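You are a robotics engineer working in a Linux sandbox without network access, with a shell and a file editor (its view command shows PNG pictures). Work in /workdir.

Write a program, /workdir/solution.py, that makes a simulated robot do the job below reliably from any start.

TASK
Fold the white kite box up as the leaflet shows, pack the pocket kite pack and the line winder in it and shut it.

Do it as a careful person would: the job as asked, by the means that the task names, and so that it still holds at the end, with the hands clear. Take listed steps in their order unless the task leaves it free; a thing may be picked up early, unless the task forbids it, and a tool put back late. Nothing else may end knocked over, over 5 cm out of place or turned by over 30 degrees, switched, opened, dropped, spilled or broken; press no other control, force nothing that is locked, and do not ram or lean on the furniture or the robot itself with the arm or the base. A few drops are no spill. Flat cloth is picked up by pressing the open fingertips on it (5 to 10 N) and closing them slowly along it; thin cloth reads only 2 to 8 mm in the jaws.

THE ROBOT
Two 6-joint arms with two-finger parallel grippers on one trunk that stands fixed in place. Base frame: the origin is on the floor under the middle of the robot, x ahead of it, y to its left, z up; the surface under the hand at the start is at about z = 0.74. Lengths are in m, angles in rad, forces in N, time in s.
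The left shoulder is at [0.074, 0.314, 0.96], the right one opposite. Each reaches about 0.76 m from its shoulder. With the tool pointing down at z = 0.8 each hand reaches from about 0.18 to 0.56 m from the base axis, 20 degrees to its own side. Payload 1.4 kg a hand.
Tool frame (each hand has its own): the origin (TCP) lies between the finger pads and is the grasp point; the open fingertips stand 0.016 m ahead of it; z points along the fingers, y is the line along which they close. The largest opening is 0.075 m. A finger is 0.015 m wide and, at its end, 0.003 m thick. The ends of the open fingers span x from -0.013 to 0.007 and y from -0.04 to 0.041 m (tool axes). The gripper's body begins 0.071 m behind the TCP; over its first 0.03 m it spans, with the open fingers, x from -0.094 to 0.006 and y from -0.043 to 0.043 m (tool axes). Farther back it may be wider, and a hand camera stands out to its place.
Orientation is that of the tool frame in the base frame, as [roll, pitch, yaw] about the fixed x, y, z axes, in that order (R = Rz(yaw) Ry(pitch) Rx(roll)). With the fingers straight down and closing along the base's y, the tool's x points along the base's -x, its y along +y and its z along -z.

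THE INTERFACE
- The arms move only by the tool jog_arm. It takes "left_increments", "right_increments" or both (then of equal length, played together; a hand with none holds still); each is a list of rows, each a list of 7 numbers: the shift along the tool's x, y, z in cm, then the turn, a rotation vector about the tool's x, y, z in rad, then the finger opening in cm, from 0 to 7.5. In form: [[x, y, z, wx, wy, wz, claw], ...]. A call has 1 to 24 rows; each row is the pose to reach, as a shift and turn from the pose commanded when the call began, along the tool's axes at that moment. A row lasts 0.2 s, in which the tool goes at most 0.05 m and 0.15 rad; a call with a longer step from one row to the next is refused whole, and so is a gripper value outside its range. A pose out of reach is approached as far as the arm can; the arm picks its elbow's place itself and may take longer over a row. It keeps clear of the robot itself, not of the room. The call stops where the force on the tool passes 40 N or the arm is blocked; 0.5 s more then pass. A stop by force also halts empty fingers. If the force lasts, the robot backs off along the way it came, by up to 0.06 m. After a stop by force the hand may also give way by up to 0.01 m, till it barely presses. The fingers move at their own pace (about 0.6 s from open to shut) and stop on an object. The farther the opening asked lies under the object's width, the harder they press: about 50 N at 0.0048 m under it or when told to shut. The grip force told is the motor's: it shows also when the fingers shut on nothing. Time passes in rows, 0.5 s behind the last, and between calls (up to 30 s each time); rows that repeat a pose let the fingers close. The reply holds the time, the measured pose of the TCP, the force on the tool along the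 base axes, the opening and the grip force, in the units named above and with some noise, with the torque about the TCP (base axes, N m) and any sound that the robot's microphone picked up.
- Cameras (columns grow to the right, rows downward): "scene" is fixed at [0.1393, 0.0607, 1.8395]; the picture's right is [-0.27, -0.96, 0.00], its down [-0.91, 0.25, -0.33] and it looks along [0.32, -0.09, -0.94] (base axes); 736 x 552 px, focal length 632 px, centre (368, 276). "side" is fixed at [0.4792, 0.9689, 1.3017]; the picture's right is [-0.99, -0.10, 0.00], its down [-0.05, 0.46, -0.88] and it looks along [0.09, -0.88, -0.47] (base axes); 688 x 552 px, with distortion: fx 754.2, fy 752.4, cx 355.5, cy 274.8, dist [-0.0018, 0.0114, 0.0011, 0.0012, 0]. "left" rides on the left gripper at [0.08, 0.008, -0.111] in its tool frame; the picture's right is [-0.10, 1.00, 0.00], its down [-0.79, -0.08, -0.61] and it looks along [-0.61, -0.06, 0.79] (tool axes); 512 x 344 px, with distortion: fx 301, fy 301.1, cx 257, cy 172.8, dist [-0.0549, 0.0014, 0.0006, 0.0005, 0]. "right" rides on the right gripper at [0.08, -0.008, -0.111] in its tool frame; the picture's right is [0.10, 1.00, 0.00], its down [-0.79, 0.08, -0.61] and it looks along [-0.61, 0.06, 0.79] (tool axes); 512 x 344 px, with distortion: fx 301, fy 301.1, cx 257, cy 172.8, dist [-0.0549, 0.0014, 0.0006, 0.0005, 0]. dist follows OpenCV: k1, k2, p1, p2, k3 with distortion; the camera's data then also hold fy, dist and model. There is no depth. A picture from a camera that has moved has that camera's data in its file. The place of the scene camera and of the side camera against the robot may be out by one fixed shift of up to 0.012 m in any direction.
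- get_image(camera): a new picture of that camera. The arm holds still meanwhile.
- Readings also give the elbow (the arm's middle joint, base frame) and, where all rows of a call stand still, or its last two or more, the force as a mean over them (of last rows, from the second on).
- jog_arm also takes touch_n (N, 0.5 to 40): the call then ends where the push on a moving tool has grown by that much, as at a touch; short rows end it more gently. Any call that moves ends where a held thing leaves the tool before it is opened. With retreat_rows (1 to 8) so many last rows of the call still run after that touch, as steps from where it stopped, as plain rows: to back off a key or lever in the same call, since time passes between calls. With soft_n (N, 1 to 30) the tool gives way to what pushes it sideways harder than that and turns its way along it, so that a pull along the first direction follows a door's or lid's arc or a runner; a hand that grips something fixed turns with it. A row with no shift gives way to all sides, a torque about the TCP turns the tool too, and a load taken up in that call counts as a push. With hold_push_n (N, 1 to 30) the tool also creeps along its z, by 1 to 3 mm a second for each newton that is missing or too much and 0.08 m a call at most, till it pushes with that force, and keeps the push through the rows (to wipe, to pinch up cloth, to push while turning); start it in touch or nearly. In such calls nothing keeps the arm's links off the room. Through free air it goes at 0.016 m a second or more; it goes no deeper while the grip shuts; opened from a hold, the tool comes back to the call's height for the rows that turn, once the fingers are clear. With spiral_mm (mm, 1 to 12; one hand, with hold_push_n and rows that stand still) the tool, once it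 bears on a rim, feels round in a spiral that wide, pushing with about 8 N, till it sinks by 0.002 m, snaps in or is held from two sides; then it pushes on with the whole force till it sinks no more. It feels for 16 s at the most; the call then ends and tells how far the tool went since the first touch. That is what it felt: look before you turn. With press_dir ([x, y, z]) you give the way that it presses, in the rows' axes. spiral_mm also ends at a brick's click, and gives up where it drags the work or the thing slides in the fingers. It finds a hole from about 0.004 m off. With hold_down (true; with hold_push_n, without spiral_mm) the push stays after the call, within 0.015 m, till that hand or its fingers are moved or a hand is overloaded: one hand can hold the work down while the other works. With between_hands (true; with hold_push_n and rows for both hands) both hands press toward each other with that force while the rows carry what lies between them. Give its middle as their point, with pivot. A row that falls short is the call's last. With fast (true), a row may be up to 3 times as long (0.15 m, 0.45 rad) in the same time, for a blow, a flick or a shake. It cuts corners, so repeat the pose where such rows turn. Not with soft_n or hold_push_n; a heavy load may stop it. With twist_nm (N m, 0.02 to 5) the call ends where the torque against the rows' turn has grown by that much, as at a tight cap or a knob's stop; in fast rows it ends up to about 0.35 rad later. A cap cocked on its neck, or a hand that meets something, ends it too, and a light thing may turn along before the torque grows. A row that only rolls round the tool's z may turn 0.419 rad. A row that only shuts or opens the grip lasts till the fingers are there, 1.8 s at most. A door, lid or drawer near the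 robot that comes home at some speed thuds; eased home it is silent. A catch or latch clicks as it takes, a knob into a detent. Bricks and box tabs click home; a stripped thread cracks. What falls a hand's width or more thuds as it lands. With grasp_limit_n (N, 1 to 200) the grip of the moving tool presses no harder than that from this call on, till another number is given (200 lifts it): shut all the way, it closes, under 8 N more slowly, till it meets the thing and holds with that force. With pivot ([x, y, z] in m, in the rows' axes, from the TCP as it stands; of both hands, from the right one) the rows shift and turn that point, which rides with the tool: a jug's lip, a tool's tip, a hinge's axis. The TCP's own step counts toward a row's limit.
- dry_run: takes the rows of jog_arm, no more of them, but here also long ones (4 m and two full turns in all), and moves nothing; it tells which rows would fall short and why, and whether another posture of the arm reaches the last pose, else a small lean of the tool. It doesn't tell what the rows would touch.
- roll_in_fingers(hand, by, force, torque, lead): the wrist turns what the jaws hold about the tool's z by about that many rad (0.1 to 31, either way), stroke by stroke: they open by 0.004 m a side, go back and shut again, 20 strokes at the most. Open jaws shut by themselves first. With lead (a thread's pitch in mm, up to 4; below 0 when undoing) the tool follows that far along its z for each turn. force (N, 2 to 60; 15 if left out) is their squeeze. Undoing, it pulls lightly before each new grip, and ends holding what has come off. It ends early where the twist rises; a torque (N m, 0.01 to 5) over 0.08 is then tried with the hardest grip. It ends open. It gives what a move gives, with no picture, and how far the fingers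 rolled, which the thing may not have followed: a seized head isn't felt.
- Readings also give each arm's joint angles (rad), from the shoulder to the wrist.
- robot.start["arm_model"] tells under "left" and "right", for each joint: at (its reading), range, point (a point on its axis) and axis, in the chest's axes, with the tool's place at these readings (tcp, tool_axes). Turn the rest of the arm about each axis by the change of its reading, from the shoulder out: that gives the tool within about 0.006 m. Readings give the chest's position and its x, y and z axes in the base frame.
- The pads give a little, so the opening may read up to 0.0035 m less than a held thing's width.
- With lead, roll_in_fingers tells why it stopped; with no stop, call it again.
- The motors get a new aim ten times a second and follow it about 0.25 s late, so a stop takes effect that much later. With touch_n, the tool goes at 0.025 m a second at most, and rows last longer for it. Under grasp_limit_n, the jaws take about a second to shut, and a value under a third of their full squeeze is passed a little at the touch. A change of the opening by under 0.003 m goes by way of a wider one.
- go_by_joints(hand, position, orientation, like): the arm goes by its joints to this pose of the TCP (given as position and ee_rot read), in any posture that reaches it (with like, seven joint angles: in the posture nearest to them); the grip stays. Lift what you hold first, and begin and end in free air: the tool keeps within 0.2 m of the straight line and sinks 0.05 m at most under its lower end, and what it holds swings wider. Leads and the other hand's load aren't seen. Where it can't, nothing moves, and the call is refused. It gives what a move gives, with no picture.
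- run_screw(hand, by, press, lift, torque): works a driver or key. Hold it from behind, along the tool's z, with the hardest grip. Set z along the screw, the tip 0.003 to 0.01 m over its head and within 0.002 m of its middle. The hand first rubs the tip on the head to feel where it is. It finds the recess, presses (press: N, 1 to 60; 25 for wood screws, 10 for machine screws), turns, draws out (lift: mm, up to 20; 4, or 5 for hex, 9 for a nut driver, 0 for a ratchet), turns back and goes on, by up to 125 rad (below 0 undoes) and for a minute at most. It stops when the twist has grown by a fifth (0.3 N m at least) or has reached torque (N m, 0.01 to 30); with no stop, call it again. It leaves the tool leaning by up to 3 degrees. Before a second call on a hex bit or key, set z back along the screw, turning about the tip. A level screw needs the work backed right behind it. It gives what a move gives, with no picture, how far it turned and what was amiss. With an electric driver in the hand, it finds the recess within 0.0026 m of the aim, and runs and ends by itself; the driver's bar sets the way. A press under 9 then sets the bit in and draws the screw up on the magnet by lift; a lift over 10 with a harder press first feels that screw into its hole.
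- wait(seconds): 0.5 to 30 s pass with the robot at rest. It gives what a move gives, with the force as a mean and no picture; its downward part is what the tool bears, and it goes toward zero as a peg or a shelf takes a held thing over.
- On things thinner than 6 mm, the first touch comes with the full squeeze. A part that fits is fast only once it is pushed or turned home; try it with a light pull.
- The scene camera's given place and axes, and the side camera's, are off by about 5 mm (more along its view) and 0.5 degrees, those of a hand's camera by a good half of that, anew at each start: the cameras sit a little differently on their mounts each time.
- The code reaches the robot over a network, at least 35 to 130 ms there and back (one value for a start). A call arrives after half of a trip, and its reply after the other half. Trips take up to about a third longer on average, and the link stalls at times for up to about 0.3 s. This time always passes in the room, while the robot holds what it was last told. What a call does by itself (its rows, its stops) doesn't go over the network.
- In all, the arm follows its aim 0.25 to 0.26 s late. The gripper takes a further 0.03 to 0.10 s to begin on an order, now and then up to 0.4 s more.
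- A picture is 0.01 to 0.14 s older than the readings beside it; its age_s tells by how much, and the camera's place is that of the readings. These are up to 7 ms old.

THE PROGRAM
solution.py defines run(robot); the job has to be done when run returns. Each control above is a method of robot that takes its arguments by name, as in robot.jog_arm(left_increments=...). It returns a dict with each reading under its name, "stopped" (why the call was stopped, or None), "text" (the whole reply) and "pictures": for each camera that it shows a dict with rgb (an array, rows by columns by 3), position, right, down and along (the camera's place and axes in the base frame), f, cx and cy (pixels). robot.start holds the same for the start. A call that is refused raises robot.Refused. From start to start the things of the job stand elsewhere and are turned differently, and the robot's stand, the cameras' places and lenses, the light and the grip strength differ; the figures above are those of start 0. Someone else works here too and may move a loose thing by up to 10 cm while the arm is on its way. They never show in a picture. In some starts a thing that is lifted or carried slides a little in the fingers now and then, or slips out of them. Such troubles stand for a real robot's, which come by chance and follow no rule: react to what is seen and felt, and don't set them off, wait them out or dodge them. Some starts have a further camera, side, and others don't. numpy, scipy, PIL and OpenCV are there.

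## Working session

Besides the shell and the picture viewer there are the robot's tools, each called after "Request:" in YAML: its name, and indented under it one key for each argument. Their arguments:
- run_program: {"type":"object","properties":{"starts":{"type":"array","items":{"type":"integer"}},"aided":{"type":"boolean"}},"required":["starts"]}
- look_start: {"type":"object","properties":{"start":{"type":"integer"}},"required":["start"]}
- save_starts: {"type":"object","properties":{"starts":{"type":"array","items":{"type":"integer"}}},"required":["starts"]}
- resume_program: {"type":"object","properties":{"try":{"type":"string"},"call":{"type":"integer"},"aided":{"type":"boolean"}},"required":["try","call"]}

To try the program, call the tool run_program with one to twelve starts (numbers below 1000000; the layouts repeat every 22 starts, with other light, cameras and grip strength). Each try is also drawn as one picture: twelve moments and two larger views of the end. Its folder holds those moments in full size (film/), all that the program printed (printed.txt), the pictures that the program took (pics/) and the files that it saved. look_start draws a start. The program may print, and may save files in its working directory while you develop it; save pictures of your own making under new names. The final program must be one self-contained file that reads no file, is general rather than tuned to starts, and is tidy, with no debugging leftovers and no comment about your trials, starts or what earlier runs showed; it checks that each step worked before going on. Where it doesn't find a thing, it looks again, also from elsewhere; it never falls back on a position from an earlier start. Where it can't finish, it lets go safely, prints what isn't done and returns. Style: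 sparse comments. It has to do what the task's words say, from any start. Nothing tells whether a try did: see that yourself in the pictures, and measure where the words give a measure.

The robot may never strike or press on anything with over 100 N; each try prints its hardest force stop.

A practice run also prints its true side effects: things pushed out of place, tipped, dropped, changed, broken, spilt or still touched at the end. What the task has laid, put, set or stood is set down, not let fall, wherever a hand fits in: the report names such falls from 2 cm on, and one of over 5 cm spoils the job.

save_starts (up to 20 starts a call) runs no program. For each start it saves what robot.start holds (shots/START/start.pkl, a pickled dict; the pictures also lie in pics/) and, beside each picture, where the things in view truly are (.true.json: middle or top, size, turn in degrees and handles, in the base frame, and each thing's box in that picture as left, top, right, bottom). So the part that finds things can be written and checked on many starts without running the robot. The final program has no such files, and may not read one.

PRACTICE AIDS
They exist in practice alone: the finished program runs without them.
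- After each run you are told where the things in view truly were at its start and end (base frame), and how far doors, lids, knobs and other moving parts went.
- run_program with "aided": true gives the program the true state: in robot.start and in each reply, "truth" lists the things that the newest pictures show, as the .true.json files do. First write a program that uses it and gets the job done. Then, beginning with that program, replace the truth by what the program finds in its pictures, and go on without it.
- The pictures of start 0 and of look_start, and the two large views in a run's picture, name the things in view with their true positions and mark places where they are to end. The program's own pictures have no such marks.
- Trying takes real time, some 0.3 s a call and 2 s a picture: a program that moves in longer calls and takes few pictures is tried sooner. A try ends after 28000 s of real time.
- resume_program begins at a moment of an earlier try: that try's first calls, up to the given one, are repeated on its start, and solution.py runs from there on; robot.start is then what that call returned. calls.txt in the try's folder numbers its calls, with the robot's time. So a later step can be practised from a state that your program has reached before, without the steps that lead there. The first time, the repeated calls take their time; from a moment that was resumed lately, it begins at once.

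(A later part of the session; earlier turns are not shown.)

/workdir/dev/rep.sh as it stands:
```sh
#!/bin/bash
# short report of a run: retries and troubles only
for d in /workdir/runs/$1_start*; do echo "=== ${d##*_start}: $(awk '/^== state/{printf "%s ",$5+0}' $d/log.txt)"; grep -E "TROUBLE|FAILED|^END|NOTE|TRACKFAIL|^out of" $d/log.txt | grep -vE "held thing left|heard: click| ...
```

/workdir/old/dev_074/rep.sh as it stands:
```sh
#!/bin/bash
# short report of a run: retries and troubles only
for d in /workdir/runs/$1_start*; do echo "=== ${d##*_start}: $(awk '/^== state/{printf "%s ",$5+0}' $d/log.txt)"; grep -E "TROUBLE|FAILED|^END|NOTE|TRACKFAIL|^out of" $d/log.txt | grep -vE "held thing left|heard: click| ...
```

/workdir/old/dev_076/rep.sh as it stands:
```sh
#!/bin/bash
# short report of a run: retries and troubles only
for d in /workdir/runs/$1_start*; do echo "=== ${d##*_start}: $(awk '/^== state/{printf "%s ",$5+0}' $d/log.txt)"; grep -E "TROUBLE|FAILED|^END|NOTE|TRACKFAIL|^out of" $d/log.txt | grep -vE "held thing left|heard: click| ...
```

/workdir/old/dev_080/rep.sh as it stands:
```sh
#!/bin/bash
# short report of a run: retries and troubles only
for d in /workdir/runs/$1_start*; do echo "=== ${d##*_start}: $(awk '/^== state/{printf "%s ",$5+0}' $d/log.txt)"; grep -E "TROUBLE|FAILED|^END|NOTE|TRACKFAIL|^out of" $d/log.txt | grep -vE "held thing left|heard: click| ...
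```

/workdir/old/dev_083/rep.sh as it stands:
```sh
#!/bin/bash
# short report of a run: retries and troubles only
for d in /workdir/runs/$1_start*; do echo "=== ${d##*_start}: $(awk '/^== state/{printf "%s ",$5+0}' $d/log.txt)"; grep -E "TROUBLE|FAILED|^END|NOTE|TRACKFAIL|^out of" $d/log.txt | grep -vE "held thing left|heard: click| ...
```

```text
truly, at the start (base frame, m): white kite box middle [0.418, 0.08, 0.741], turned -43.0 degrees; pocket kite pack middle [0.583, 0.446, 0.749], turned 68.0 degrees; white kite box inside top [0.421, 0.083, 0.743], turned -43.0 degrees; line winder middle [0.431, -0.178, 0.748], turned -129.0 degrees; white kite box front wall middle [0.36, 0.017, 0.741], turned to 0.0 degrees (shut 90.0, open 0.0); white kite box left front ear middle [0.277, 0.096, 0.741], turned to -0.0 degrees (shut 90.0, open 0.0); white kite box right front ear middle [0.445, -0.06, 0.741], turned to -0.0 degrees (shut 90.0, open 0.0); white kite box left outer wall middle [0.328, 0.164, 0.741], turned to -0.0 degrees (shut 90.0, open 0.0); white kite box left wall top middle [0.304, 0.186, 0.741], turned to -0.0 degrees (shut 90.0, open 0.0); white kite box right outer wall middle [0.508, -0.004, 0.741], turned to -0.0 degrees (shut 90.0, open 0.0); white kite box left inner wall middle [0.281, 0.208, 0.741], turned to 0.0 degrees (shut 90.0, open 0.0); white kite box right wall top middle [0.532, -0.026, 0.741], turned to 0.0 degrees (shut 90.0, open 0.0); white kite box back wall middle [0.477, 0.143, 0.741], turned to -0.0 degrees (shut 90.0, open 0.0); white kite box right inner wall middle [0.556, -0.048, 0.741], turned to 0.0 degrees (shut 90.0, open 0.0); white kite box left back ear middle [0.392, 0.22, 0.741], turned to 0.0 degrees (shut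 90.0, open 0.0); white kite box right back ear middle [0.56, 0.064, 0.741], turned to 0.0 degrees (shut 90.0, open 0.0)
truly, at the end (base frame, m): white kite box middle [0.417, -0.005, 0.741], turned -89.0 degrees; pocket kite pack middle [0.447, -0.002, 0.752], turned -91.0 degrees; line winder middle [0.394, 0.001, 0.751], turned -88.0 degrees; white kite box right wall top middle [0.418, -0.095, 0.801], turned to 81.4 degrees (shut 90.0, open 0.0); white kite box left wall top middle [0.416, 0.085, 0.801], turned to 81.6 degrees (shut 90.0, open 0.0); white kite box right front ear middle [0.384, -0.095, 0.771], turned to 89.5 degrees (shut 90.0, open 0.0); white kite box right outer wall middle [0.418, -0.098, 0.771], turned to 89.6 degrees (shut 90.0, open 0.0); white kite box right inner wall middle [0.418, -0.091, 0.773], turned to 97.8 degrees (shut 90.0, open 0.0); white kite box right lid wing middle [0.418, -0.086, 0.777], turned to 92.4 degrees (shut 90.0, open 0.0); white kite box left outer wall middle [0.416, 0.089, 0.771], turned to 89.6 degrees (shut 90.0, open 0.0); white kite box left front ear middle [0.382, 0.085, 0.771], turned to 89.5 degrees (shut 90.0, open 0.0); white kite box left lid wing middle [0.417, 0.077, 0.777], turned to 90.8 degrees (shut 90.0, open 0.0); white kite box left inner wall middle [0.416, 0.082, 0.773], turned to 97.7 degrees (shut 90.0, open 0.0); white kite box lid middle [0.417, -0.005, 0.798], turned to 91.5 degrees (shut 90.0, open 0.0); white kite box front wall middle [0.358, -0.005, 0.771], turned to 86.0 degrees (shut 90.0, open 0.0); white kite box tuck flap middle [0.363, -0.005, 0.77], turned to 87.9 degrees (shut 90.0, open 0.0)
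truly, parts that move: white kite box front wall turns from 90 (shut) to 0 (open) degrees: 0 at the start, 0 to 149.3 on the way, 86 at the end; white kite box left front ear turns from 90 (shut) to 0 (open) degrees: -0 at the start, -30.5 to 149.6 on the way, 89.5 at the end; white kite box right front ear turns from 90 (shut) to 0 (open) degrees: -0 at the start, -30.5 to 150.2 on the way, 89.5 at the end; white kite box left outer wall turns from 90 (shut) to 0 (open) degrees: -0 at the start, -0.2 to 90.4 on the way, 89.6 at the end; white kite box left wall top turns from 90 (shut) to 0 (open) degrees: -0 at the start, -1.6 to 98.3 on the way, 81.6 at the end; white kite box right outer wall turns from 90 (shut) to 0 (open) degrees: -0 at the start, -0.2 to 90.4 on the way, 89.6 at the end; white kite box left inner wall turns from 90 (shut) to 0 (open) degrees: 0 at the start, -0.2 to 109.4 on the way, 97.7 at the end; white kite box right wall top turns from 90 (shut) to 0 (open) degrees: 0 at the start, -1.7 to 81.4 on the way, 81.4 at the end

start 118: the program ran to its end; ended at 1196 s after 561 calls; force stops 0; side effects: none; picture: runs/083_start118/film.png
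truly, at the start (base frame, m): white kite box middle [0.46, -0.092, 0.741], turned -180.0 degrees; pocket kite pack middle [0.373, 0.3, 0.749], turned 114.0 degrees; white kite box inside top [0.46, -0.096, 0.743], turned -180.0 degrees; line winder middle [0.396, -0.495, 0.748], turned -19.0 degrees; white kite box right front ear middle [0.345, -0.008, 0.741], turned to -0.0 degrees (shut 90.0, open 0.0); white kite box right back ear middle [0.346, -0.178, 0.741], turned to 0.0 degrees (shut 90.0, open 0.0); white kite box right lid wing middle [0.358, -0.264, 0.741], turned to 0.0 degrees (shut 90.0, open 0.0); white kite box right inner wall middle [0.272, -0.094, 0.741], turned to -0.0 degrees (shut 90.0, open 0.0); white kite box right wall top middle [0.304, -0.093, 0.741], turned to -0.0 degrees (shut 90.0, open 0.0); white kite box right outer wall middle [0.337, -0.093, 0.741], turned to -0.0 degrees (shut 90.0, open 0.0); white kite box lid middle [0.461, -0.263, 0.741], turned to -0.0 degrees (shut 90.0, open 0.0); white kite box back wall middle [0.461, -0.178, 0.741], turned to -0.0 degrees (shut 90.0, open 0.0); white kite box front wall middle [0.459, -0.006, 0.741], turned to 0.0 degrees (shut 90.0, open 0.0); white kite box tuck flap middle [0.462, -0.343, 0.741], turned to -0.0 degrees (shut 90.0, open 0.0); white kite box left lid wing middle [0.565, -0.263, 0.741], turned to 0.0 degrees (shut 90.0, open 0.0); white kite box left back ear middle [0.576, -0.176, 0.741], turned to 0.0 degrees (shut 90.0, open 0.0)
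truly, at the end (base frame, m): white kite box middle [0.404, 0.001, 0.741], turned -92.0 degrees; pocket kite pack middle [0.436, -0.001, 0.752], turned -92.0 degrees; line winder middle [0.379, 0.005, 0.751], turned 89.0 degrees; white kite box right wall top middle [0.401, -0.089, 0.801], turned to 81.0 degrees (shut 90.0, open 0.0); white kite box left wall top middle [0.407, 0.091, 0.801], turned to 79.9 degrees (shut 90.0, open 0.0); white kite box right outer wall middle [0.401, -0.092, 0.771], turned to 89.6 degrees (shut 90.0, open 0.0); white kite box right front ear middle [0.367, -0.088, 0.772], turned to 89.5 degrees (shut 90.0, open 0.0); white kite box left front ear middle [0.373, 0.092, 0.772], turned to 89.5 degrees (shut 90.0, open 0.0); white kite box right inner wall middle [0.401, -0.085, 0.773], turned to 98.2 degrees (shut 90.0, open 0.0); white kite box left outer wall middle [0.407, 0.094, 0.771], turned to 89.6 degrees (shut 90.0, open 0.0); white kite box right lid wing middle [0.402, -0.08, 0.777], turned to 93.7 degrees (shut 90.0, open 0.0); white kite box left inner wall middle [0.407, 0.087, 0.773], turned to 99.3 degrees (shut 90.0, open 0.0); white kite box left lid wing middle [0.408, 0.081, 0.777], turned to 94.1 degrees (shut 90.0, open 0.0); white kite box lid middle [0.405, 0.001, 0.798], turned to 91.1 degrees (shut 90.0, open 0.0); white kite box tuck flap middle [0.35, 0.003, 0.77], turned to 88.3 degrees (shut 90.0, open 0.0); white kite box front wall middle [0.345, 0.003, 0.771], turned to 84.2 degrees (shut 90.0, open 0.0)
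truly, parts that move: white kite box right front ear turns from 90 (shut) to 0 (open) degrees: -0 at the start, -28.1 to 150.4 on the way, 89.5 at the end; white kite box right back ear turns from 90 (shut) to 0 (open) degrees: 0 at the start, -6.2 to 149.2 on the way, 89.5 at the end; white kite box right lid wing turns from 90 (shut) to 0 (open) degrees: 0 at the start, 0 to 163.7 on the way, 93.7 at the end; white kite box right inner wall turns from 90 (shut) to 0 (open) degrees: -0 at the start, -0.4 to 100.4 on the way, 98.2 at the end; white kite box right wall top turns from 90 (shut) to 0 (open) degrees: -0 at the start, -1.7 to 97.9 on the way, 81 at the end; white kite box right outer wall turns from 90 (shut) to 0 (open) degrees: -0 at the start, -0.2 to 90.2 on the way, 89.6 at the end; white kite box lid turns from 90 (shut) to 0 (open) degrees: -0 at the start, -40.1 to 91.3 on the way, 91.1 at the end; white kite box back wall turns from 90 (shut) to 0 (open) degrees: -0 at the start, -0 to 138.8 on the way, 91.1 at the end

start 119: the program ran to its end; ended at 1165 s after 559 calls; force stops 0; side effects: none; picture: runs/083_start119/film.png
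truly, at the start (base frame, m): white kite box middle [0.503, 0.064, 0.741], turned 177.0 degrees; pocket kite pack middle [0.536, 0.404, 0.749], turned -58.0 degrees; white kite box inside top [0.503, 0.06, 0.743], turned 177.0 degrees; line winder middle [0.378, -0.269, 0.748], turned -20.0 degrees; white kite box right lid wing middle [0.392, -0.102, 0.741], turned to 0.0 degrees (shut 90.0, open 0.0); white kite box right back ear middle [0.385, -0.015, 0.741], turned to 0.0 degrees (shut 90.0, open 0.0); white kite box right inner wall middle [0.315, 0.073, 0.741], turned to 0.0 degrees (shut 90.0, open 0.0); white kite box right wall top middle [0.348, 0.071, 0.741], turned to 0.0 degrees (shut 90.0, open 0.0); white kite box lid middle [0.495, -0.106, 0.741], turned to -0.0 degrees (shut 90.0, open 0.0); white kite box right outer wall middle [0.38, 0.07, 0.741], turned to -0.0 degrees (shut 90.0, open 0.0); white kite box tuck flap middle [0.492, -0.187, 0.741], turned to -0.0 degrees (shut 90.0, open 0.0); white kite box back wall middle [0.499, -0.022, 0.741], turned to -0.0 degrees (shut 90.0, open 0.0); white kite box right front ear middle [0.392, 0.154, 0.741], turned to -0.0 degrees (shut 90.0, open 0.0); white kite box left lid wing middle [0.599, -0.112, 0.741], turned to 0.0 degrees (shut 90.0, open 0.0); white kite box left back ear middle [0.614, -0.026, 0.741], turned to 0.0 degrees (shut 90.0, open 0.0); white kite box front wall middle [0.507, 0.15, 0.741], turned to 0.0 degrees (shut 90.0, open 0.0)
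truly, at the end (base frame, m): white kite box middle [0.394, 0.003, 0.741], turned -88.0 degrees; pocket kite pack middle [0.425, 0.006, 0.752], turned -88.0 degrees; white kite box left wall top middle [0.392, 0.093, 0.801], turned to 80.1 degrees (shut 90.0, open 0.0); white kite box right wall top middle [0.396, -0.088, 0.801], turned to 81.6 degrees (shut 90.0, open 0.0); white kite box left outer wall middle [0.391, 0.096, 0.771], turned to 89.6 degrees (shut 90.0, open 0.0); white kite box right outer wall middle [0.396, -0.091, 0.771], turned to 89.6 degrees (shut 90.0, open 0.0); white kite box right front ear middle [0.362, -0.088, 0.772], turned to 89.5 degrees (shut 90.0, open 0.0); white kite box left inner wall middle [0.392, 0.089, 0.773], turned to 99.1 degrees (shut 90.0, open 0.0); white kite box left lid wing middle [0.392, 0.083, 0.777], turned to 92.9 degrees (shut 90.0, open 0.0); white kite box left front ear middle [0.357, 0.092, 0.772], turned to 89.5 degrees (shut 90.0, open 0.0); white kite box right inner wall middle [0.396, -0.084, 0.772], turned to 97.6 degrees (shut 90.0, open 0.0); white kite box right lid wing middle [0.396, -0.078, 0.777], turned to 92.7 degrees (shut 90.0, open 0.0); white kite box lid middle [0.394, 0.003, 0.798], turned to 91.1 degrees (shut 90.0, open 0.0); white kite box back wall middle [0.45, 0.004, 0.771], turned to 91.3 degrees (shut 90.0, open 0.0); white kite box tuck flap middle [0.34, 0.001, 0.77], turned to 88.4 degrees (shut 90.0, open 0.0); white kite box front wall middle [0.335, 0.001, 0.771], turned to 84.8 degrees (shut 90.0, open 0.0)
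truly, parts that move: white kite box right lid wing turns from 90 (shut) to 0 (open) degrees: 0 at the start, 0 to 161.9 on the way, 92.7 at the end; white kite box right back ear turns from 90 (shut) to 0 (open) degrees: 0 at the start, -6.5 to 149.2 on the way, 89.5 at the end; white kite box right inner wall turns from 90 (shut) to 0 (open) degrees: 0 at the start, -0.3 to 102.1 on the way, 97.6 at the end; white kite box right wall top turns from 90 (shut) to 0 (open) degrees: 0 at the start, 0 to 81.6 on the way, 81.6 at the end; white kite box lid turns from 90 (shut) to 0 (open) degrees: -0 at the start, -38 to 91.1 on the way, 91.1 at the end; white kite box right outer wall turns from 90 (shut) to 0 (open) degrees: -0 at the start, -0.2 to 90.4 on the way, 89.6 at the end; white kite box tuck flap turns from 90 (shut) to 0 (open) degrees: -0 at the start, -4.7 to 118.8 on the way, 88.4 at the end; white kite box back wall turns from 90 (shut) to 0 (open) degrees: -0 at the start, -0.1 to 139 on the way, 91.3 at the end

start 120: the program ran to its end; ended at 1252 s after 608 calls; force stops 0; side effects: none; picture: runs/083_start120/film.png
truly, at the start (base frame, m): white kite box middle [0.371, 0.007, 0.741], turned -63.0 degrees; pocket kite pack middle [0.413, 0.308, 0.749], turned 164.0 degrees; white kite box inside top [0.374, 0.008, 0.743], turned -63.0 degrees; line winder middle [0.348, -0.284, 0.748], turned 105.0 degrees; white kite box left wall top middle [0.299, 0.145, 0.741], turned to 0.0 degrees (shut 90.0, open 0.0); white kite box left outer wall middle [0.314, 0.116, 0.741], turned to -0.0 degrees (shut 90.0, open 0.0); white kite box left inner wall middle [0.284, 0.174, 0.741], turned to 0.0 degrees (shut 90.0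, open 0.0); white kite box left front ear middle [0.243, 0.07, 0.741], turned to -0.0 degrees (shut 90.0, open 0.0); white kite box left back ear middle [0.393, 0.148, 0.741], turned to 0.0 degrees (shut 90.0, open 0.0); white kite box front wall middle [0.295, -0.033, 0.741], turned to 0.0 degrees (shut 90.0, open 0.0); white kite box back wall middle [0.447, 0.046, 0.741], turned to -0.0 degrees (shut 90.0, open 0.0); white kite box left lid wing middle [0.475, 0.177, 0.741], turned to 0.0 degrees (shut 90.0, open 0.0); white kite box lid middle [0.522, 0.085, 0.741], turned to -0.0 degrees (shut 90.0, open 0.0); white kite box right outer wall middle [0.427, -0.103, 0.741], turned to -0.0 degrees (shut 90.0, open 0.0); white kite box right front ear middle [0.349, -0.134, 0.741], turned to -0.0 degrees (shut 90.0, open 0.0); white kite box right back ear middle [0.499, -0.056, 0.741], turned to 0.0 degrees (shut 90.0, open 0.0)
truly, at the end (base frame, m): white kite box middle [0.399, 0.001, 0.741], turned -88.0 degrees; pocket kite pack middle [0.431, 0.003, 0.752], turned 92.0 degrees; line winder middle [0.373, 0.004, 0.751], turned -86.0 degrees; white kite box right wall top middle [0.403, -0.089, 0.801], turned to 82.5 degrees (shut 90.0, open 0.0); white kite box left wall top middle [0.396, 0.091, 0.801], turned to 80.8 degrees (shut 90.0, open 0.0); white kite box right outer wall middle [0.403, -0.093, 0.771], turned to 89.6 degrees (shut 90.0, open 0.0); white kite box right front ear middle [0.368, -0.091, 0.772], turned to 89.5 degrees (shut 90.0, open 0.0); white kite box right lid wing middle [0.403, -0.08, 0.777], turned to 91.8 degrees (shut 90.0, open 0.0); white kite box right inner wall middle [0.403, -0.086, 0.772], turned to 96.7 degrees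 (shut 90.0, open 0.0); white kite box left outer wall middle [0.396, 0.094, 0.771], turned to 89.6 degrees (shut 90.0, open 0.0); white kite box left front ear middle [0.361, 0.089, 0.772], turned to 89.5 degrees (shut 90.0, open 0.0); white kite box left inner wall middle [0.396, 0.087, 0.773], turned to 98.4 degrees (shut 90.0, open 0.0); white kite box left lid wing middle [0.397, 0.082, 0.777], turned to 92.7 degrees (shut 90.0, open 0.0); white kite box lid middle [0.4, 0.001, 0.798], turned to 90.9 degrees (shut 90.0, open 0.0); white kite box tuck flap middle [0.345, -0.001, 0.77], turned to 88.4 degrees (shut 90.0, open 0.0); white kite box front wall middle [0.34, -0.002, 0.771], turned to 83.6 degrees (shut 90.0, open 0.0)
truly, parts that move: white kite box left wall top turns from 90 (shut) to 0 (open) degrees: 0 at the start, -0.1 to 98.6 on the way, 80.8 at the end; white kite box left outer wall turns from 90 (shut) to 0 (open) degrees: -0 at the start, -0.2 to 90.5 on the way, 89.6 at the end; white kite box left inner wall turns from 90 (shut) to 0 (open) degrees: 0 at the start, -0.2 to 109.7 on the way, 98.4 at the end; white kite box left front ear turns from 90 (shut) to 0 (open) degrees: -0 at the start, -29.9 to 151.2 on the way, 89.5 at the end; white kite box left back ear turns from 90 (shut) to 0 (open) degrees: 0 at the start, -5.9 to 149.8 on the way, 89.5 at the end; white kite box front wall turns from 90 (shut) to 0 (open) degrees: 0 at the start, 0 to 149.2 on the way, 83.6 at the end; white kite box back wall turns from 90 (shut) to 0 (open) degrees: -0 at the start, -0 to 138.6 on the way, 91.3 at the end; white kite box left lid wing turns from 90 (shut) to 0 (open) degrees: 0 at the start, -0.3 to 161.9 on the way, 92.7 at the end

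start 121: the program ran to its end; ended at 1327 s after 609 calls; force stops 0; side effects: none; picture: runs/083_start121/film.png
truly, at the start (base frame, m): white kite box middle [0.427, 0.127, 0.741], turned -88.0 degrees; pocket kite pack middle [0.482, 0.465, 0.749], turned -140.0 degrees; white kite box inside top [0.431, 0.127, 0.743], turned -88.0 degrees; line winder middle [0.51, -0.203, 0.748], turned 90.0 degrees; white kite box left inner wall middle [0.419, 0.315, 0.741], turned to 0.0 degrees (shut 90.0, open 0.0); white kite box left wall top middle [0.421, 0.282, 0.741], turned to 0.0 degrees (shut 90.0, open 0.0); white kite box left front ear middle [0.338, 0.238, 0.741], turned to -0.0 degrees (shut 90.0, open 0.0); white kite box left outer wall middle [0.422, 0.25, 0.741], turned to -0.0 degrees (shut 90.0, open 0.0); white kite box right inner wall middle [0.435, -0.061, 0.741], turned to 0.0 degrees (shut 90.0, open 0.0)
truly, at the end (base frame, m): white kite box middle [0.397, 0.0, 0.741], turned -90.0 degrees; pocket kite pack middle [0.428, 0.001, 0.752], turned 90.0 degrees; white kite box right wall top middle [0.396, -0.09, 0.801], turned to 81.6 degrees (shut 90.0, open 0.0); white kite box left wall top middle [0.397, 0.09, 0.801], turned to 83.1 degrees (shut 90.0, open 0.0); white kite box right outer wall middle [0.396, -0.094, 0.771], turned to 89.6 degrees (shut 90.0, open 0.0); white kite box left outer wall middle [0.397, 0.093, 0.771], turned to 89.6 degrees (shut 90.0, open 0.0); white kite box right front ear middle [0.362, -0.09, 0.772], turned to 89.5 degrees (shut 90.0, open 0.0); white kite box left front ear middle [0.363, 0.09, 0.772], turned to 89.5 degrees (shut 90.0, open 0.0); white kite box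 left lid wing middle [0.398, 0.082, 0.777], turned to 90.5 degrees (shut 90.0, open 0.0); white kite box right inner wall middle [0.396, -0.086, 0.773], turned to 97.7 degrees (shut 90.0, open 0.0); white kite box left inner wall middle [0.397, 0.086, 0.772], turned to 96.2 degrees (shut 90.0, open 0.0); white kite box lid middle [0.397, 0.0, 0.798], turned to 91.1 degrees (shut 90.0, open 0.0); white kite box tuck flap middle [0.343, 0.0, 0.77], turned to 88.4 degrees (shut 90.0, open 0.0); white kite box front wall middle [0.337, 0.0, 0.771], turned to 83.8 degrees (shut 90.0, open 0.0); white kite box back wall middle [0.453, 0.0, 0.771], turned to 91.3 degrees (shut 90.0, open 0.0)
truly, parts that move: white kite box left inner wall turns from 90 (shut) to 0 (open) degrees: 0 at the start, -0.4 to 104.5 on the way, 96.2 at the end; white kite box left wall top turns from 90 (shut) to 0 (open) degrees: 0 at the start, -0.2 to 98.3 on the way, 83.1 at the end; white kite box left front ear turns from 90 (shut) to 0 (open) degrees: -0 at the start, -28.7 to 152.8 on the way, 89.5 at the end; white kite box left outer wall turns from 90 (shut) to 0 (open) degrees: -0 at the start, -0.2 to 90.4 on the way, 89.6 at the end; white kite box right inner wall turns from 90 (shut) to 0 (open) degrees: 0 at the start, -0.3 to 99.6 on the way, 97.7 at the end; white kite box back wall turns from 90 (shut) to 0 (open) degrees: -0 at the start, -0 to 138.6 on the way, 91.3 at the end; white kite box left back ear turns from 90 (shut) to 0 (open) degrees: 0 at the start, -3 to 147.6 on the way, 89.5 at the end; white kite box lid turns from 90 (shut) to 0 (open) degrees: -0 at the start, -39.2 to 91.1 on the way, 91.1 at the end

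start 122: the program ran to its end; ended at 1545 s after 803 calls; force stops 3, the hardest at 40 N; side effects: gift box lid is still touched; gift box left roll is still touched; picture: runs/083_start122/film.png
truly, at the start (base frame, m): white kite box middle [0.419, 0.295, 0.741], turned -152.0 degrees; pocket kite pack middle [0.415, 0.524, 0.749], turned 44.0 degrees; white kite box inside top [0.421, 0.291, 0.743], turned -152.0 degrees; line winder middle [0.345, -0.173, 0.748], turned 155.0 degrees; white kite box front wall middle [0.378, 0.37, 0.741], turned to 0.0 degrees (shut 90.0, open 0.0); white kite box right front ear middle [0.278, 0.315, 0.741], turned to -0.0 degrees (shut 90.0, open 0.0); white kite box left front ear middle [0.48, 0.424, 0.741], turned to -0.0 degrees (shut 90.0, open 0.0)
truly, at the end (base frame, m): white kite box middle [0.397, -0.01, 0.741], turned -91.0 degrees; white kite box inside top [0.401, -0.01, 0.743], turned -91.0 degrees; line winder middle [0.375, -0.003, 0.751], turned -91.0 degrees; white kite box left wall top middle [0.399, 0.079, 0.801], turned to 80.1 degrees (shut 90.0, open 0.0); white kite box left front ear middle [0.364, 0.08, 0.772], turned to 90.0 degrees (shut 90.0, open 0.0); white kite box tuck flap middle [0.343, -0.009, 0.77], turned to 88.3 degrees (shut 90.0, open 0.0); white kite box lid middle [0.397, -0.01, 0.798], turned to 91.1 degrees (shut 90.0, open 0.0); white kite box front wall middle [0.337, -0.009, 0.771], turned to 83.5 degrees (shut 90.0, open 0.0); white kite box left lid wing middle [0.399, 0.071, 0.776], turned to 92.5 degrees (shut 90.0, open 0.0); white kite box left outer wall middle [0.399, 0.083, 0.771], turned to 90.4 degrees (shut 90.0, open 0.0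); white kite box left inner wall middle [0.399, 0.076, 0.773], turned to 99.1 degrees (shut 90.0, open 0.0); white kite box right lid wing middle [0.395, -0.091, 0.777], turned to 94.7 degrees (shut 90.0, open 0.0); white kite box right front ear middle [0.36, -0.1, 0.772], turned to 89.5 degrees (shut 90.0, open 0.0); white kite box right wall top middle [0.395, -0.101, 0.801], turned to 81.4 degrees (shut 90.0, open 0.0); white kite box right inner wall middle [0.395, -0.097, 0.773], turned to 97.8 degrees (shut 90.0, open 0.0); white kite box back wall middle [0.453, -0.012, 0.771], turned to 91.3 degrees (shut 90.0, open 0.0)
truly, parts that move: white kite box front wall turns from 90 (shut) to 0 (open) degrees: 0 at the start, 0 to 148.9 on the way, 83.5 at the end; white kite box right front ear turns from 90 (shut) to 0 (open) degrees: -0 at the start, -29.2 to 155.4 on the way, 89.5 at the end; white kite box left front ear turns from 90 (shut) to 0 (open) degrees: -0 at the start, -29.2 to 148.5 on the way, 90 at the end; white kite box right outer wall turns from 90 (shut) to 0 (open) degrees: -0 at the start, -0.2 to 94.7 on the way, 89.6 at the end; white kite box right wall top turns from 90 (shut) to 0 (open) degrees: 0 at the start, -0.8 to 98.1 on the way, 81.4 at the end; white kite box right inner wall turns from 90 (shut) to 0 (open) degrees: 0 at the start, -2.5 to 109.4 on the way, 97.8 at the end; white kite box right back ear turns from 90 (shut) to 0 (open) degrees: 0 at the start, -5.9 to 140.4 on the way, 89.5 at the end; white kite box back wall turns from 90 (shut) to 0 (open) degrees: -0 at the start, -0.5 to 138.6 on the way, 91.3 at the end

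start 123: the program ran to its end; ended at 1320 s after 627 calls; force stops 0; side effects: none; picture: runs/083_start123/film.png
truly, at the start (base frame, m): white kite box middle [0.485, 0.025, 0.741], turned 130.0 degrees; pocket kite pack middle [0.427, 0.367, 0.749], turned -148.0 degrees; white kite box inside top [0.482, 0.022, 0.743], turned 130.0 degrees; line winder middle [0.558, -0.254, 0.748], turned 64.0 degrees; white kite box right inner wall middle [0.363, 0.168, 0.741], turned to 0.0 degrees (shut 90.0, open 0.0); white kite box right wall top middle [0.384, 0.143, 0.741], turned to 0.0 degrees (shut 90.0, open 0.0); white kite box right outer wall middle [0.406, 0.118, 0.741], turned to -0.0 degrees (shut 90.0, open 0.0); white kite box right back ear middle [0.346, 0.057, 0.741], turned to 0.0 degrees (shut 90.0, open 0.0); white kite box right front ear middle [0.475, 0.167, 0.741], turned to -0.0 degrees (shut 90.0, open 0.0); white kite box right lid wing middle [0.288, -0.008, 0.741], turned to 0.0 degrees (shut 90.0, open 0.0); white kite box back wall middle [0.42, -0.031, 0.741], turned to -0.0 degrees (shut 90.0, open 0.0); white kite box front wall middle [0.551, 0.08, 0.741], turned to 0.0 degrees (shut 90.0, open 0.0); white kite box lid middle [0.356, -0.086, 0.741], turned to -0.0 degrees (shut 90.0, open 0.0); white kite box tuck flap middle [0.294, -0.138, 0.741], turned to -0.0 degrees (shut 90.0, open 0.0); white kite box left outer wall middle [0.565, -0.069, 0.741], turned to -0.0 degrees (shut 90.0, open 0.0); white kite box left back ear middle [0.495, -0.118, 0.741], turned to 0.0 degrees (shut 90.0, open 0.0)
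truly, at the end (base frame, m): white kite box middle [0.399, -0.001, 0.741], turned -89.0 degrees; pocket kite pack middle [0.43, 0.001, 0.752], turned 91.0 degrees; line winder middle [0.373, 0.003, 0.751], turned 92.0 degrees; white kite box right wall top middle [0.4, -0.091, 0.801], turned to 81.8 degrees (shut 90.0, open 0.0); white kite box left wall top middle [0.398, 0.089, 0.801], turned to 80.2 degrees (shut 90.0, open 0.0); white kite box right outer wall middle [0.4, -0.094, 0.771], turned to 89.6 degrees (shut 90.0, open 0.0); white kite box right front ear middle [0.365, -0.091, 0.772], turned to 89.5 degrees (shut 90.0, open 0.0); white kite box right lid wing middle [0.4, -0.082, 0.777], turned to 91.8 degrees (shut 90.0, open 0.0); white kite box right inner wall middle [0.4, -0.087, 0.772], turned to 97.5 degrees (shut 90.0, open 0.0); white kite box left outer wall middle [0.398, 0.093, 0.771], turned to 89.6 degrees (shut 90.0, open 0.0); white kite box left front ear middle [0.363, 0.089, 0.772], turned to 89.5 degrees (shut 90.0, open 0.0); white kite box left inner wall middle [0.398, 0.086, 0.773], turned to 99.0 degrees (shut 90.0, open 0.0); white kite box left lid wing middle [0.398, 0.08, 0.777], turned to 92.9 degrees (shut 90.0, open 0.0); white kite box lid middle [0.399, -0.001, 0.798], turned to 91.1 degrees (shut 90.0, open 0.0); white kite box tuck flap middle [0.345, -0.001, 0.77], turned to 88.4 degrees (shut 90.0, open 0.0); white kite box front wall middle [0.339, -0.001, 0.771], turned to 83.5 degrees (shut 90.0, open 0.0)
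truly, parts that move: white kite box right inner wall turns from 90 (shut) to 0 (open) degrees: 0 at the start, -0.2 to 109.8 on the way, 97.5 at the end; white kite box right wall top turns from 90 (shut) to 0 (open) degrees: 0 at the start, -1.9 to 98.2 on the way, 81.8 at the end; white kite box right outer wall turns from 90 (shut) to 0 (open) degrees: -0 at the start, -0.2 to 90.4 on the way, 89.6 at the end; white kite box right back ear turns from 90 (shut) to 0 (open) degrees: 0 at the start, -5.6 to 148.2 on the way, 89.5 at the end; white kite box right front ear turns from 90 (shut) to 0 (open) degrees: -0 at the start, -28.8 to 149.7 on the way, 89.5 at the end; white kite box right lid wing turns from 90 (shut) to 0 (open) degrees: 0 at the start, 0 to 160.4 on the way, 91.8 at the end; white kite box back wall turns from 90 (shut) to 0 (open) degrees: -0 at the start, -0 to 138.4 on the way, 91.3 at the end; white kite box front wall turns from 90 (shut) to 0 (open) degrees: 0 at the start, 0 to 148.9 on the way, 83.5 at the end
```

```bash
cd /workdir; dev/rep.sh 083 130 10; grep -vE "held thing left|heard: click|^      " runs/083_start122/log.txt | awk '/state3 /{p=1} p' | cut -c1-150 | head -70
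```

```text
=== 112: 99 129 173 198 234 256 345 415 438 460 527 571 
  NOTE 250 unhold:1174 right hand out of reach, approached as far as the arm can: row 5 (row 5: the arm would meet the other arm; 
END [396, -7] -91  91.1 88.3 85.8
=== 113: 117 151 195 220 256 277 347 406 428 450 517 561 
  NOTE 444 put:1530 the right forearm leant on something, up to 4 N
END [411, -12] -91  91.1 88.4 83.4
=== 114: 139 173 217 242 278 299 369 460 482 505 572 616 
END [399, 10] -91  91.1 88.3 84.3
=== 115: 123 157 201 226 262 284 355 421 440 463 530 574 
  NOTE 278 unhold:1174 right hand out of reach, approached as far as the arm can: row 5 (row 5: the arm would meet the other arm; 
END [397, 1] -92  91.0 88.4 85.4
=== 116: 115 145 189 214 250 272 347 422 442 461 528 572 
  NOTE 266 unhold:1174 right hand out of reach, approached as far as the arm can: row 5 (row 5: the arm would meet the other arm; 
END [400, 3] -90  91.2 88.2 84.9
=== 117: 146 176 220 245 281 302 375 459 482 504 572 616 
END [417, -5] -89  91.5 87.9 86.0
=== 118: 108 138 182 207 243 264 331 403 428 447 514 558 
END [404, 1] -92  91.1 88.3 84.2
=== 119: 109 139 183 208 244 266 334 401 423 445 512 556 
  NOTE 260 unhold:1174 right hand out of reach, approached as far as the arm can: row 5 (row 5: the arm would meet the other arm; 
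END [394, 3] -88  91.1 88.4 84.8
=== 120: 139 169 213 238 274 296 363 437 459 482 561 605 
  NOTE 290 unhold:1174 right hand out of reach, approached as far as the arm can: row 5 (row 5: the arm would meet the other arm; 
  NOTE 476 put:1530 the right forearm leant on something, up to 4 N
END [399, 1] -88  90.9 88.4 83.6
=== 121: 129 159 203 228 306 327 391 451 473 495 562 606 
  TRACKFAIL tuck
  TRACKFAIL fe+
  TRACKFAIL fe+
  TRACKFAIL fe+
  NOTE 489 put:1530 the right forearm leant on something, up to 4 N
END [397, 0] -90  91.1 88.4 83.8
=== 122: 111 160 204 229 265 286 559 641 663 697 768 
  NOTE 120 scoop:1131 stopped in row 8 (left hand): the force on the tool passed its limit at 40 N (the readings are from after th
  NOTE 328 crease_top:1329 stopped in row 9 (right hand): the force on the tool passed its limit at 40 N (the readings are from af
  NOTE 336 swing:1326 the right forearm leant on something, up to 7 N
  NOTE 339 swing:1326 the right forearm leant on something, up to 6 N
  TRACKFAIL i+
  TRACKFAIL t+
  TRACKFAIL o+ t+
  NOTE 701 travel:881 stopped in row 6 (right hand): the force on the tool passed its limit at 40 N (the readings are from after t
FAILED 801 KeyboardInterrupt() ['carry_out:1910', 'close:1885', 'press_lid:1675', 'new:2017', 'move:746', 'play:763', 'note:1964']
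=== 123: 114 144 188 213 249 270 360 435 491 513 580 624 
END [399, -1] -89  91.1 88.4 83.5
== state3 at call 204: raise the back wall (cpu 20)
217 bring_to [416, 31] -122 e[-4, 6]-0  F86 B73 q0.81
229 bring_to [404, -6] -90 e[-4, 6]-0  F85 B72 q0.85
== state4 at call 229: turn the box (cpu 22)
247 fold_ears [405, -6] -90 e[-5, 8]+0 fe+=88(+2) be+=81 F83 B60 q0.77
265 fold_ears [405, -6] -90 e[-5, 7]+0 fe+=88(+3) fe-=86(+3) be-=86 F81 B69 q0.76
== state5 at call 265: fold the ears in (cpu 24)
286 stand_walls [406, -6] -90 e[-5, 7]+1 fe-=86(+3) F88 B80 q0.77
== state6 at call 286: stand the long walls up (cpu 25)
306 fold_side [409, -10] -92 e[-4, 7]+0 i+=1(-3) F86 B80 q0.76
323 fold_side [409, -13] -92 e[-6, 7]+0 i+=13(-3) F85 B79 q0.77
  NOTE 328 crease_top:1329 stopped in row 9 (right hand): the force on the tool passed its limit at 40 N (the readings are from after the
  NOTE 336 swing:1326 the right forearm leant on something, up to 7 N
338   creased [411, -14] -91 back=78 lid=2 fe+=95 be+=92 o+=91 t+=18 i+=-2
  NOTE 339 swing:1326 the right forearm leant on something, up to 6 N
355   rolled [427, 64] -98 back=75 fe+=90 be+=81 o+=65 t+=8 i+=9
    411 gap w 7.3 clicks 0 z 11
420 fold_side [434, 92] -99 e[-4, 5]-0 t+=8(-6) i+=9(+5) F85 B75 q0.73
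432 bring_to [405, -2] -90 e[-4, 7]+0 o+=52 t+=8(-6) i+=9(+8) F85 B75 q0.78
  TRACKFAIL i+
447   rolled [430, 59] -101 back=78 be+=83 o+=68 t+=18
    503 gap w 7.2 clicks 0 z 9
    508 miss 8.4 0.024 left park
512 fold_side [438, 82] -99 e[-4, 5]+0 t+=16(+11) i+=9(+6) F84 B76 q0.65
  TRACKFAIL t+
524 bring_to [405, -4] -90 e[-4, 6]+1 be+=81 o+=53(-7) t+=16(+8) i+=9(+5) F84 B76 q0.71
  TRACKFAIL o+ t+
539   rolled [408, 3] -90 back=87 be+=90 o+=90 t+=98 i+=54 be-=92
    548 gap w 9.4 clicks 2 z 19
559 fold_side [406, 2] -91 e[-5, 6]+0 t+=81 i+=98 be-=86 F86 B85 q0.76
== state7 at call 559: fold the right side wall (cpu 39)
579 fold_side [403, 6] -90 e[-4, 6]+1 i-=5(+3) F86 B85 q0.74
593   creased [404, 7] -89 o-=27 t-=83
603   rolled [404, 7] -89 fe-=90 be-=90 o-=90 t-=99 i-=52
    631 gap w 9.4 clicks 2 z 25
641 fold_side [405, 9] -89 e[-4, 7]-0 t-=80(+2) i-=99(-2) F86 B85 q0.68
== state8 at call 641: fold the left side wall (cpu 40)
    slid in box pack 0.13 [-42. -20.  22.] -163
645 find pack [410, 526] -136 ([415, 524, 749], 44.0, 0)
651 take True 45.4 ([415, 524, 749], 44.0, 0)
    slid -5 score 0.67
663 pack [407, 9] -89 e[-4, 7]-1  F86 B85 q0.70
    slid in box pack 0.87 [-6. 21. 22.] 180
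    in box ([-7, 26, 12], 0, 0) ([375, -32, 8], -116, 0)
== state9 at call 663: pack the kite pack (cpu 43)
    slid in box nder 0.25 [39. 15. 20.] 168
    665 miss 5.4 0.012 left slide
675 bring_to [404, -4] -90 e[-4, 6]+1  F86 B84 q0.69
679 find nder [374, -356] -24 ([382, -366, 748], 155.0, 0)
685 take True 37.4 ([382, -366, 748], 155.0, 0)
    slid -4 score 0.59
697 pack [406, -5] -90 e[-4, 7]+0  F84 B85 q0.65
    slid in box nder 0.76 [ -6. -27.  20.] 180
    in box ([-7, 32, 12], 0, 0) ([-7, -22, 11], 0, 0)
== state10 at call 697: pack the line winder (cpu 47)
    698 miss 6.1 0.013 left grip
  NOTE 701 travel:881 stopped in row 6 (right hand): the force on the tool passed its limit at 40 N (the readings are from after the
722 fold_flaps [397, -10] -90 e[-4, 6]-0 w+=95 F84 B85 q0.65
743 fold_flaps [398, -9] -91 e[-4, 7]+0 w-=93(+16) F84 B84 q0.61
  TRACKFAIL w-
768 fold_flaps [398, -9] -91 e[-5, 7]+0 lid=-0(+3) tuck=67(-2) w-=93(+12) F84 B82 q0.61
  TRACKFAIL w-
== state11 at call 768: fold the lid's flaps (cpu 50)
788 close [397, -10] -91 e[-4, 8]-0 lid=37(+3) tuck=67(-4) w-=92(+12) F84 B90 q0.59
  TRACKFAIL w-
    tuck 100
    tuck 106
    tuck 107
    tuck 108
    tuck 114
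```

```bash
cd /workdir && sed -n '1530p;1329p;1131p;881p' solution.py | cut -c1-160; grep -h "leant" runs/08[123]*/log.txt runs/076*/log.txt | awk '{print $3,$5,$6,$12}' | sort | uniq -c; grep -l "put.*leant" runs/*/log.txt | tr '\n' ' '; cat dev/e_room.py; cat dev/t_geo.py
```

```text
            if not self.move({arm: [Step(T, opening) for T in path]}, speed, **grip):
                self.move({arm: [step(flip, a, span - a / 12, 0, back - a / 16, inner=press - max(a - 25, 0) / 7)
        self.move({arm: [under(y, z) for y, z in ((138, 9), (132, 4.5), (126, 2.6), (111, 2.6))]}, 32)
        self.move({arm: [Step(way[3], arm.width + 9)]}, rest=4)
      1 put:1516 right forearm 5
      3 put:1530 right forearm 4
      1 swing:1326 right forearm 6
      1 swing:1326 right forearm 7
runs/073_start25/log.txt runs/076_start39/log.txt runs/083_start113/log.txt runs/083_start120/log.txt runs/083_start121/log.txt 

PLATFORM = vec(160, 945)
BACK_OF_ROOM = 675.0
BALL = np.array([unit(v) for v in product((-1, 0, 1), repeat=3) if any(v)])


def arm_balls(arm, T, opening):
    """Balls (x, y, z, radius) that cover the hand and the forearm."""
    finger = ((0, 2, -5, 5), (-4, 3, -18, 9), (-9, 4, -34, 13), (-24, 4, -46, 13), (-10, 9, -62, 18), (-38, 9, -68, 18))
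    balls = [(x, s * (opening / 2 + y), z, r) for x, y, z, r in finger for s in (1, -1)]
    balls += [(x, y, -105, 23) for x in (-74, -44, -14) for y in (-25, 25)]
    balls += [(-44, 0, -145, 36), (-44, 0, -185, 40), (88, 0, -132, 32), (35, 0, -140, 16)]
    balls = np.array(balls, float)
    balls[:, :3] = apply(T, balls[:, :3])
    links = arm.kin.links(arm.kin.solve(T @ inverse(TIP))[0])
    elbow, pitch = (apply(links[j], arm.kin.points[j]) for j in (2, 3))
    motor = [np.r_[apply(links[3], arm.kin.wrist - offset), 34] for offset in (vec(50, 0, 0), vec(35, 0, 35))]
    return np.vstack([balls] + motor + [np.r_[pitch + s * (elbow - pitch), 42] for s in np.linspace(0, 1, 5)])


def room_clearance(balls):
    x, z, r = balls[:, 0], balls[:, 2], balls[:, 3]
    platform = np.hypot(np.maximum(x - PLATFORM[0], 0), np.maximum(z - PLATFORM[1], 0))
    leaflet = np.hypot(np.maximum(BACK_OF_ROOM - x, 0), np.maximum(z - TABLE - 280, 0))
    return (np.minimum(np.minimum(platform + 15, leaflet), z - TABLE) - r).min()


def ball_gap(a, b):
    return (np.linalg.norm(a[:, None, :3] - b[:, :3], axis=2) - a[:, 3:] - b[:, 3]).min()


def raised(T, height):
    return pose(T[:3, :3], T[:3, 3] + height * EZ)


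def backed(T, distance):
    return T @ pose(None, (0, 0, -distance))


def leaning(azimuth, elevation, flip=1):
    """Hand whose wrist lies toward this azimuth from its fingertips; with flip 1 the camera is on top."""
    out = vec(cosd(azimuth), sind(azimuth), 0)
    return frame(-out * cosd(elevation) - EZ * sind(elevation), flip * (EZ * cosd(elevation) - out * sind(elevation)))


class Pilot(Rig):
    """Takes a hand through free air, round the box, the things and the other arm."""

    def __init__(self, robot):
        super().__init__(robot)
        self.box = None
        self.things = {}

    def other(self, arm):
        return self.arms["right" if arm.side > 0 else "left"]

    def clearance(self, arm, poses, opening):
        mate = self.other(arm)
        fixed = arm_balls(mate, mate.aim.T, mate.width)
        balls = np.vstack([arm_balls(arm, T, opening) for T in poses])
        gaps = [room_clearance(balls), ball_gap(balls, fixed) - 20]
        if self.box is not None:
            gaps.append((self.box.distance(balls[:, :3]) - balls[:, 3]).min())
        for T in self.things.values():
            gaps.append(ball_gap(balls, np.array([np.r_[apply(T, (x, 0, -17)), 30] for x in (-45, -15, 15, 45)])))
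        return min(gaps)

    def joint_line(self, arm, A, B):
        a, b = (arm.kin.solve(T @ inverse(TIP))[0] for T in (A, B))
        count = int(max(np.abs(b - a).max() / 0.11, np.linalg.norm(B[:3, 3] - A[:3, 3]) / 35)) + 1
        return [arm.kin.tool(a + (b - a) * k / count) @ TIP for k in range(1, count + 1)]

    def rest_pose(self, arm):
        """Beside the box, which the hand's camera sees from there."""
        return pose(frame((0, -0.7 * arm.side, -1), (-0.2, arm.side, 0)), (385, 225 * arm.side, TABLE + 215))

    def route(self, arm, goal, opening):
        start, best = arm.aim.T, None
        rest = self.rest_pose(arm)
        need = min(18, self.clearance(arm, [start], opening) - 2, self.clearance(arm, [goal], opening) - 2)
        options = [[]] + [[raised(start, a), raised(goal, b)] for a, b in ((40, 40), (90, 0), (0, 90), (90, 90), (150, 150))]
        options += [[backed(start, a), backed(goal, b)] for a, b in ((60, 0), (0, 60), (60, 60))]
        options += [[out, rest, into] for out in (start, raised(start, 70), backed(start, 70))
                    for into in (goal, raised(goal, 70), backed(goal, 70))]
        for vias in options:
            if min([arm.margin(T) for T in vias], default=1) < 0.03:
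                continue
            ends = [start] + vias + [goal]
            path = [T for A, B in zip(ends, ends[1:]) if not np.allclose(A, B) for T in self.joint_line(arm, A, B)]
            gap = self.clearance(arm, path or [goal], opening)
            if gap >= need:
                return path
            if best is None or gap > best[0]:
                best = (gap, path)
        if best[0] < min(need, 0) - 8:
            raise Trouble(f"no free way for the {arm.hand} hand")
        return best[1]

    def travel(self, arm, goal, opening=None, speed=200.0):
        if arm.margin(goal) < 0:
            raise Trouble(f"a pose is out of the {arm.hand} hand's reach")
        grip = {} if opening is None else {"grasp_limit_n": 60}
        for _ in range(3):
            if arm.lost:
                self.pin_command(arm)
            path = self.route(arm, goal, max(opening or 0, arm.width)) or [goal]
            if not self.move({arm: [Step(T, opening) for T in path]}, speed, **grip):
                self.move({arm: [Step(raised(arm.aim.T, 15))]})
                continue
            if grip and abs(arm.width - opening) > 3:
                self.move({arm: [Step(goal, opening)]}, rest=6)
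            miss = inverse(goal) @ arm.pose
            self.probe(f"miss {np.linalg.norm(miss[:3, 3]):.1f} {np.linalg.norm(log_rot(miss[:3, :3])):.3f} {arm.hand}")
            if np.linalg.norm(miss[:3, 3]) < 12 and np.linalg.norm(log_rot(miss[:3, :3])) < 0.08:
                return
            arm.adopt()
        raise Trouble(f"the {arm.hand} hand is held up on its way")

    def park(self, *arms):
        for arm in arms or self.arms.values():
            if not np.allclose(arm.aim.T, self.rest_pose(arm)):
                self.travel(arm, self.rest_pose(arm))
exec(open('/workdir/dev/t_lib.py').read())
def short(n): return n if isinstance(n,str) else ''.join(w[0] for w in n[0].split())+'+-'[n[1]<0]
def gaps(b,T,w,skip=()):
    pts=skin(w); P=apply(T,pts); out=[(P[:,2].min()-740,'table',pts[P[:,2].argmin()])]
    for n,Tp,o in zip(NAMES,b.poses(),OUTLINES):
        if n in skip: continue
        p=apply(inverse(Tp),P); e=np.roll(o,-1,0)-o; d=p[:,None,:2]-o; d-=e*np.clip((d*e).sum(2)/(e*e).sum(1),0,1)[...,None]
        D=np.sqrt(np.where(inside(o,p),0,(d*d).sum(2).min(1))+p[:,2]**2)-HALF; out.append((D.min(),short(n),pts[D.argmin()]))
    return sorted(out,key=lambda r:r[0])
class Rob:
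    start=st
    def wait(s,**k): return None
class Dry(Job):
    def __init__(s,b):
        super().__init__(Rob()); s.box=b; s.rec=[]
        for a in s.arms.values(): a.aim=Step(s.rest_pose(a),0)
    def note(s,r): pass
    def probe(s,t): pass
    def travel(s,arm,T,opening=None,speed=0): s.move({arm:[Step(T,opening)]})
    def move(s,paths,*a,**k):
        for i in range(max(map(len,paths.values()))):
            for arm,p in paths.items():
                t=p[min(i,len(p)-1)]; arm.aim=Step(t.T,arm.aim.opening if t.opening is None else t.opening); arm.width=max(arm.aim.opening,3); s.rec.append((arm,arm.aim,s.other(arm).aim))
        return True
    def report(s,skip=(),near=12,only=None):
        for i,(arm,t,o) in enumerate(s.rec):
            if only is not None and i not in only: continue
            g=gaps(s.box,t.T,t.opening,skip); bg=ball_gap(arm_balls(arm,t.T,t.opening),arm_balls(s.other(arm),o.T,o.opening))
            print(i,arm.hand[0],apply(inverse(s.box.T),t.T[:3,3]).round(),f'm{arm.margin(t.T):.2f}',f'mate{bg:.0f}' if bg<70 else '',*[f'{n}:{d:.0f}@{p.round().astype(int).tolist()}' for d,n,p in g if d<near])
def mk(x,y,yaw,front=0,back=0,ears=(0,0,0,0),**k):
    b=box(x,y,yaw,front=front,back=back,**k); b.angles.update(dict(zip([('front ear',1),('back ear',1),('front ear',-1),('back ear',-1)],ears))); return b
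```

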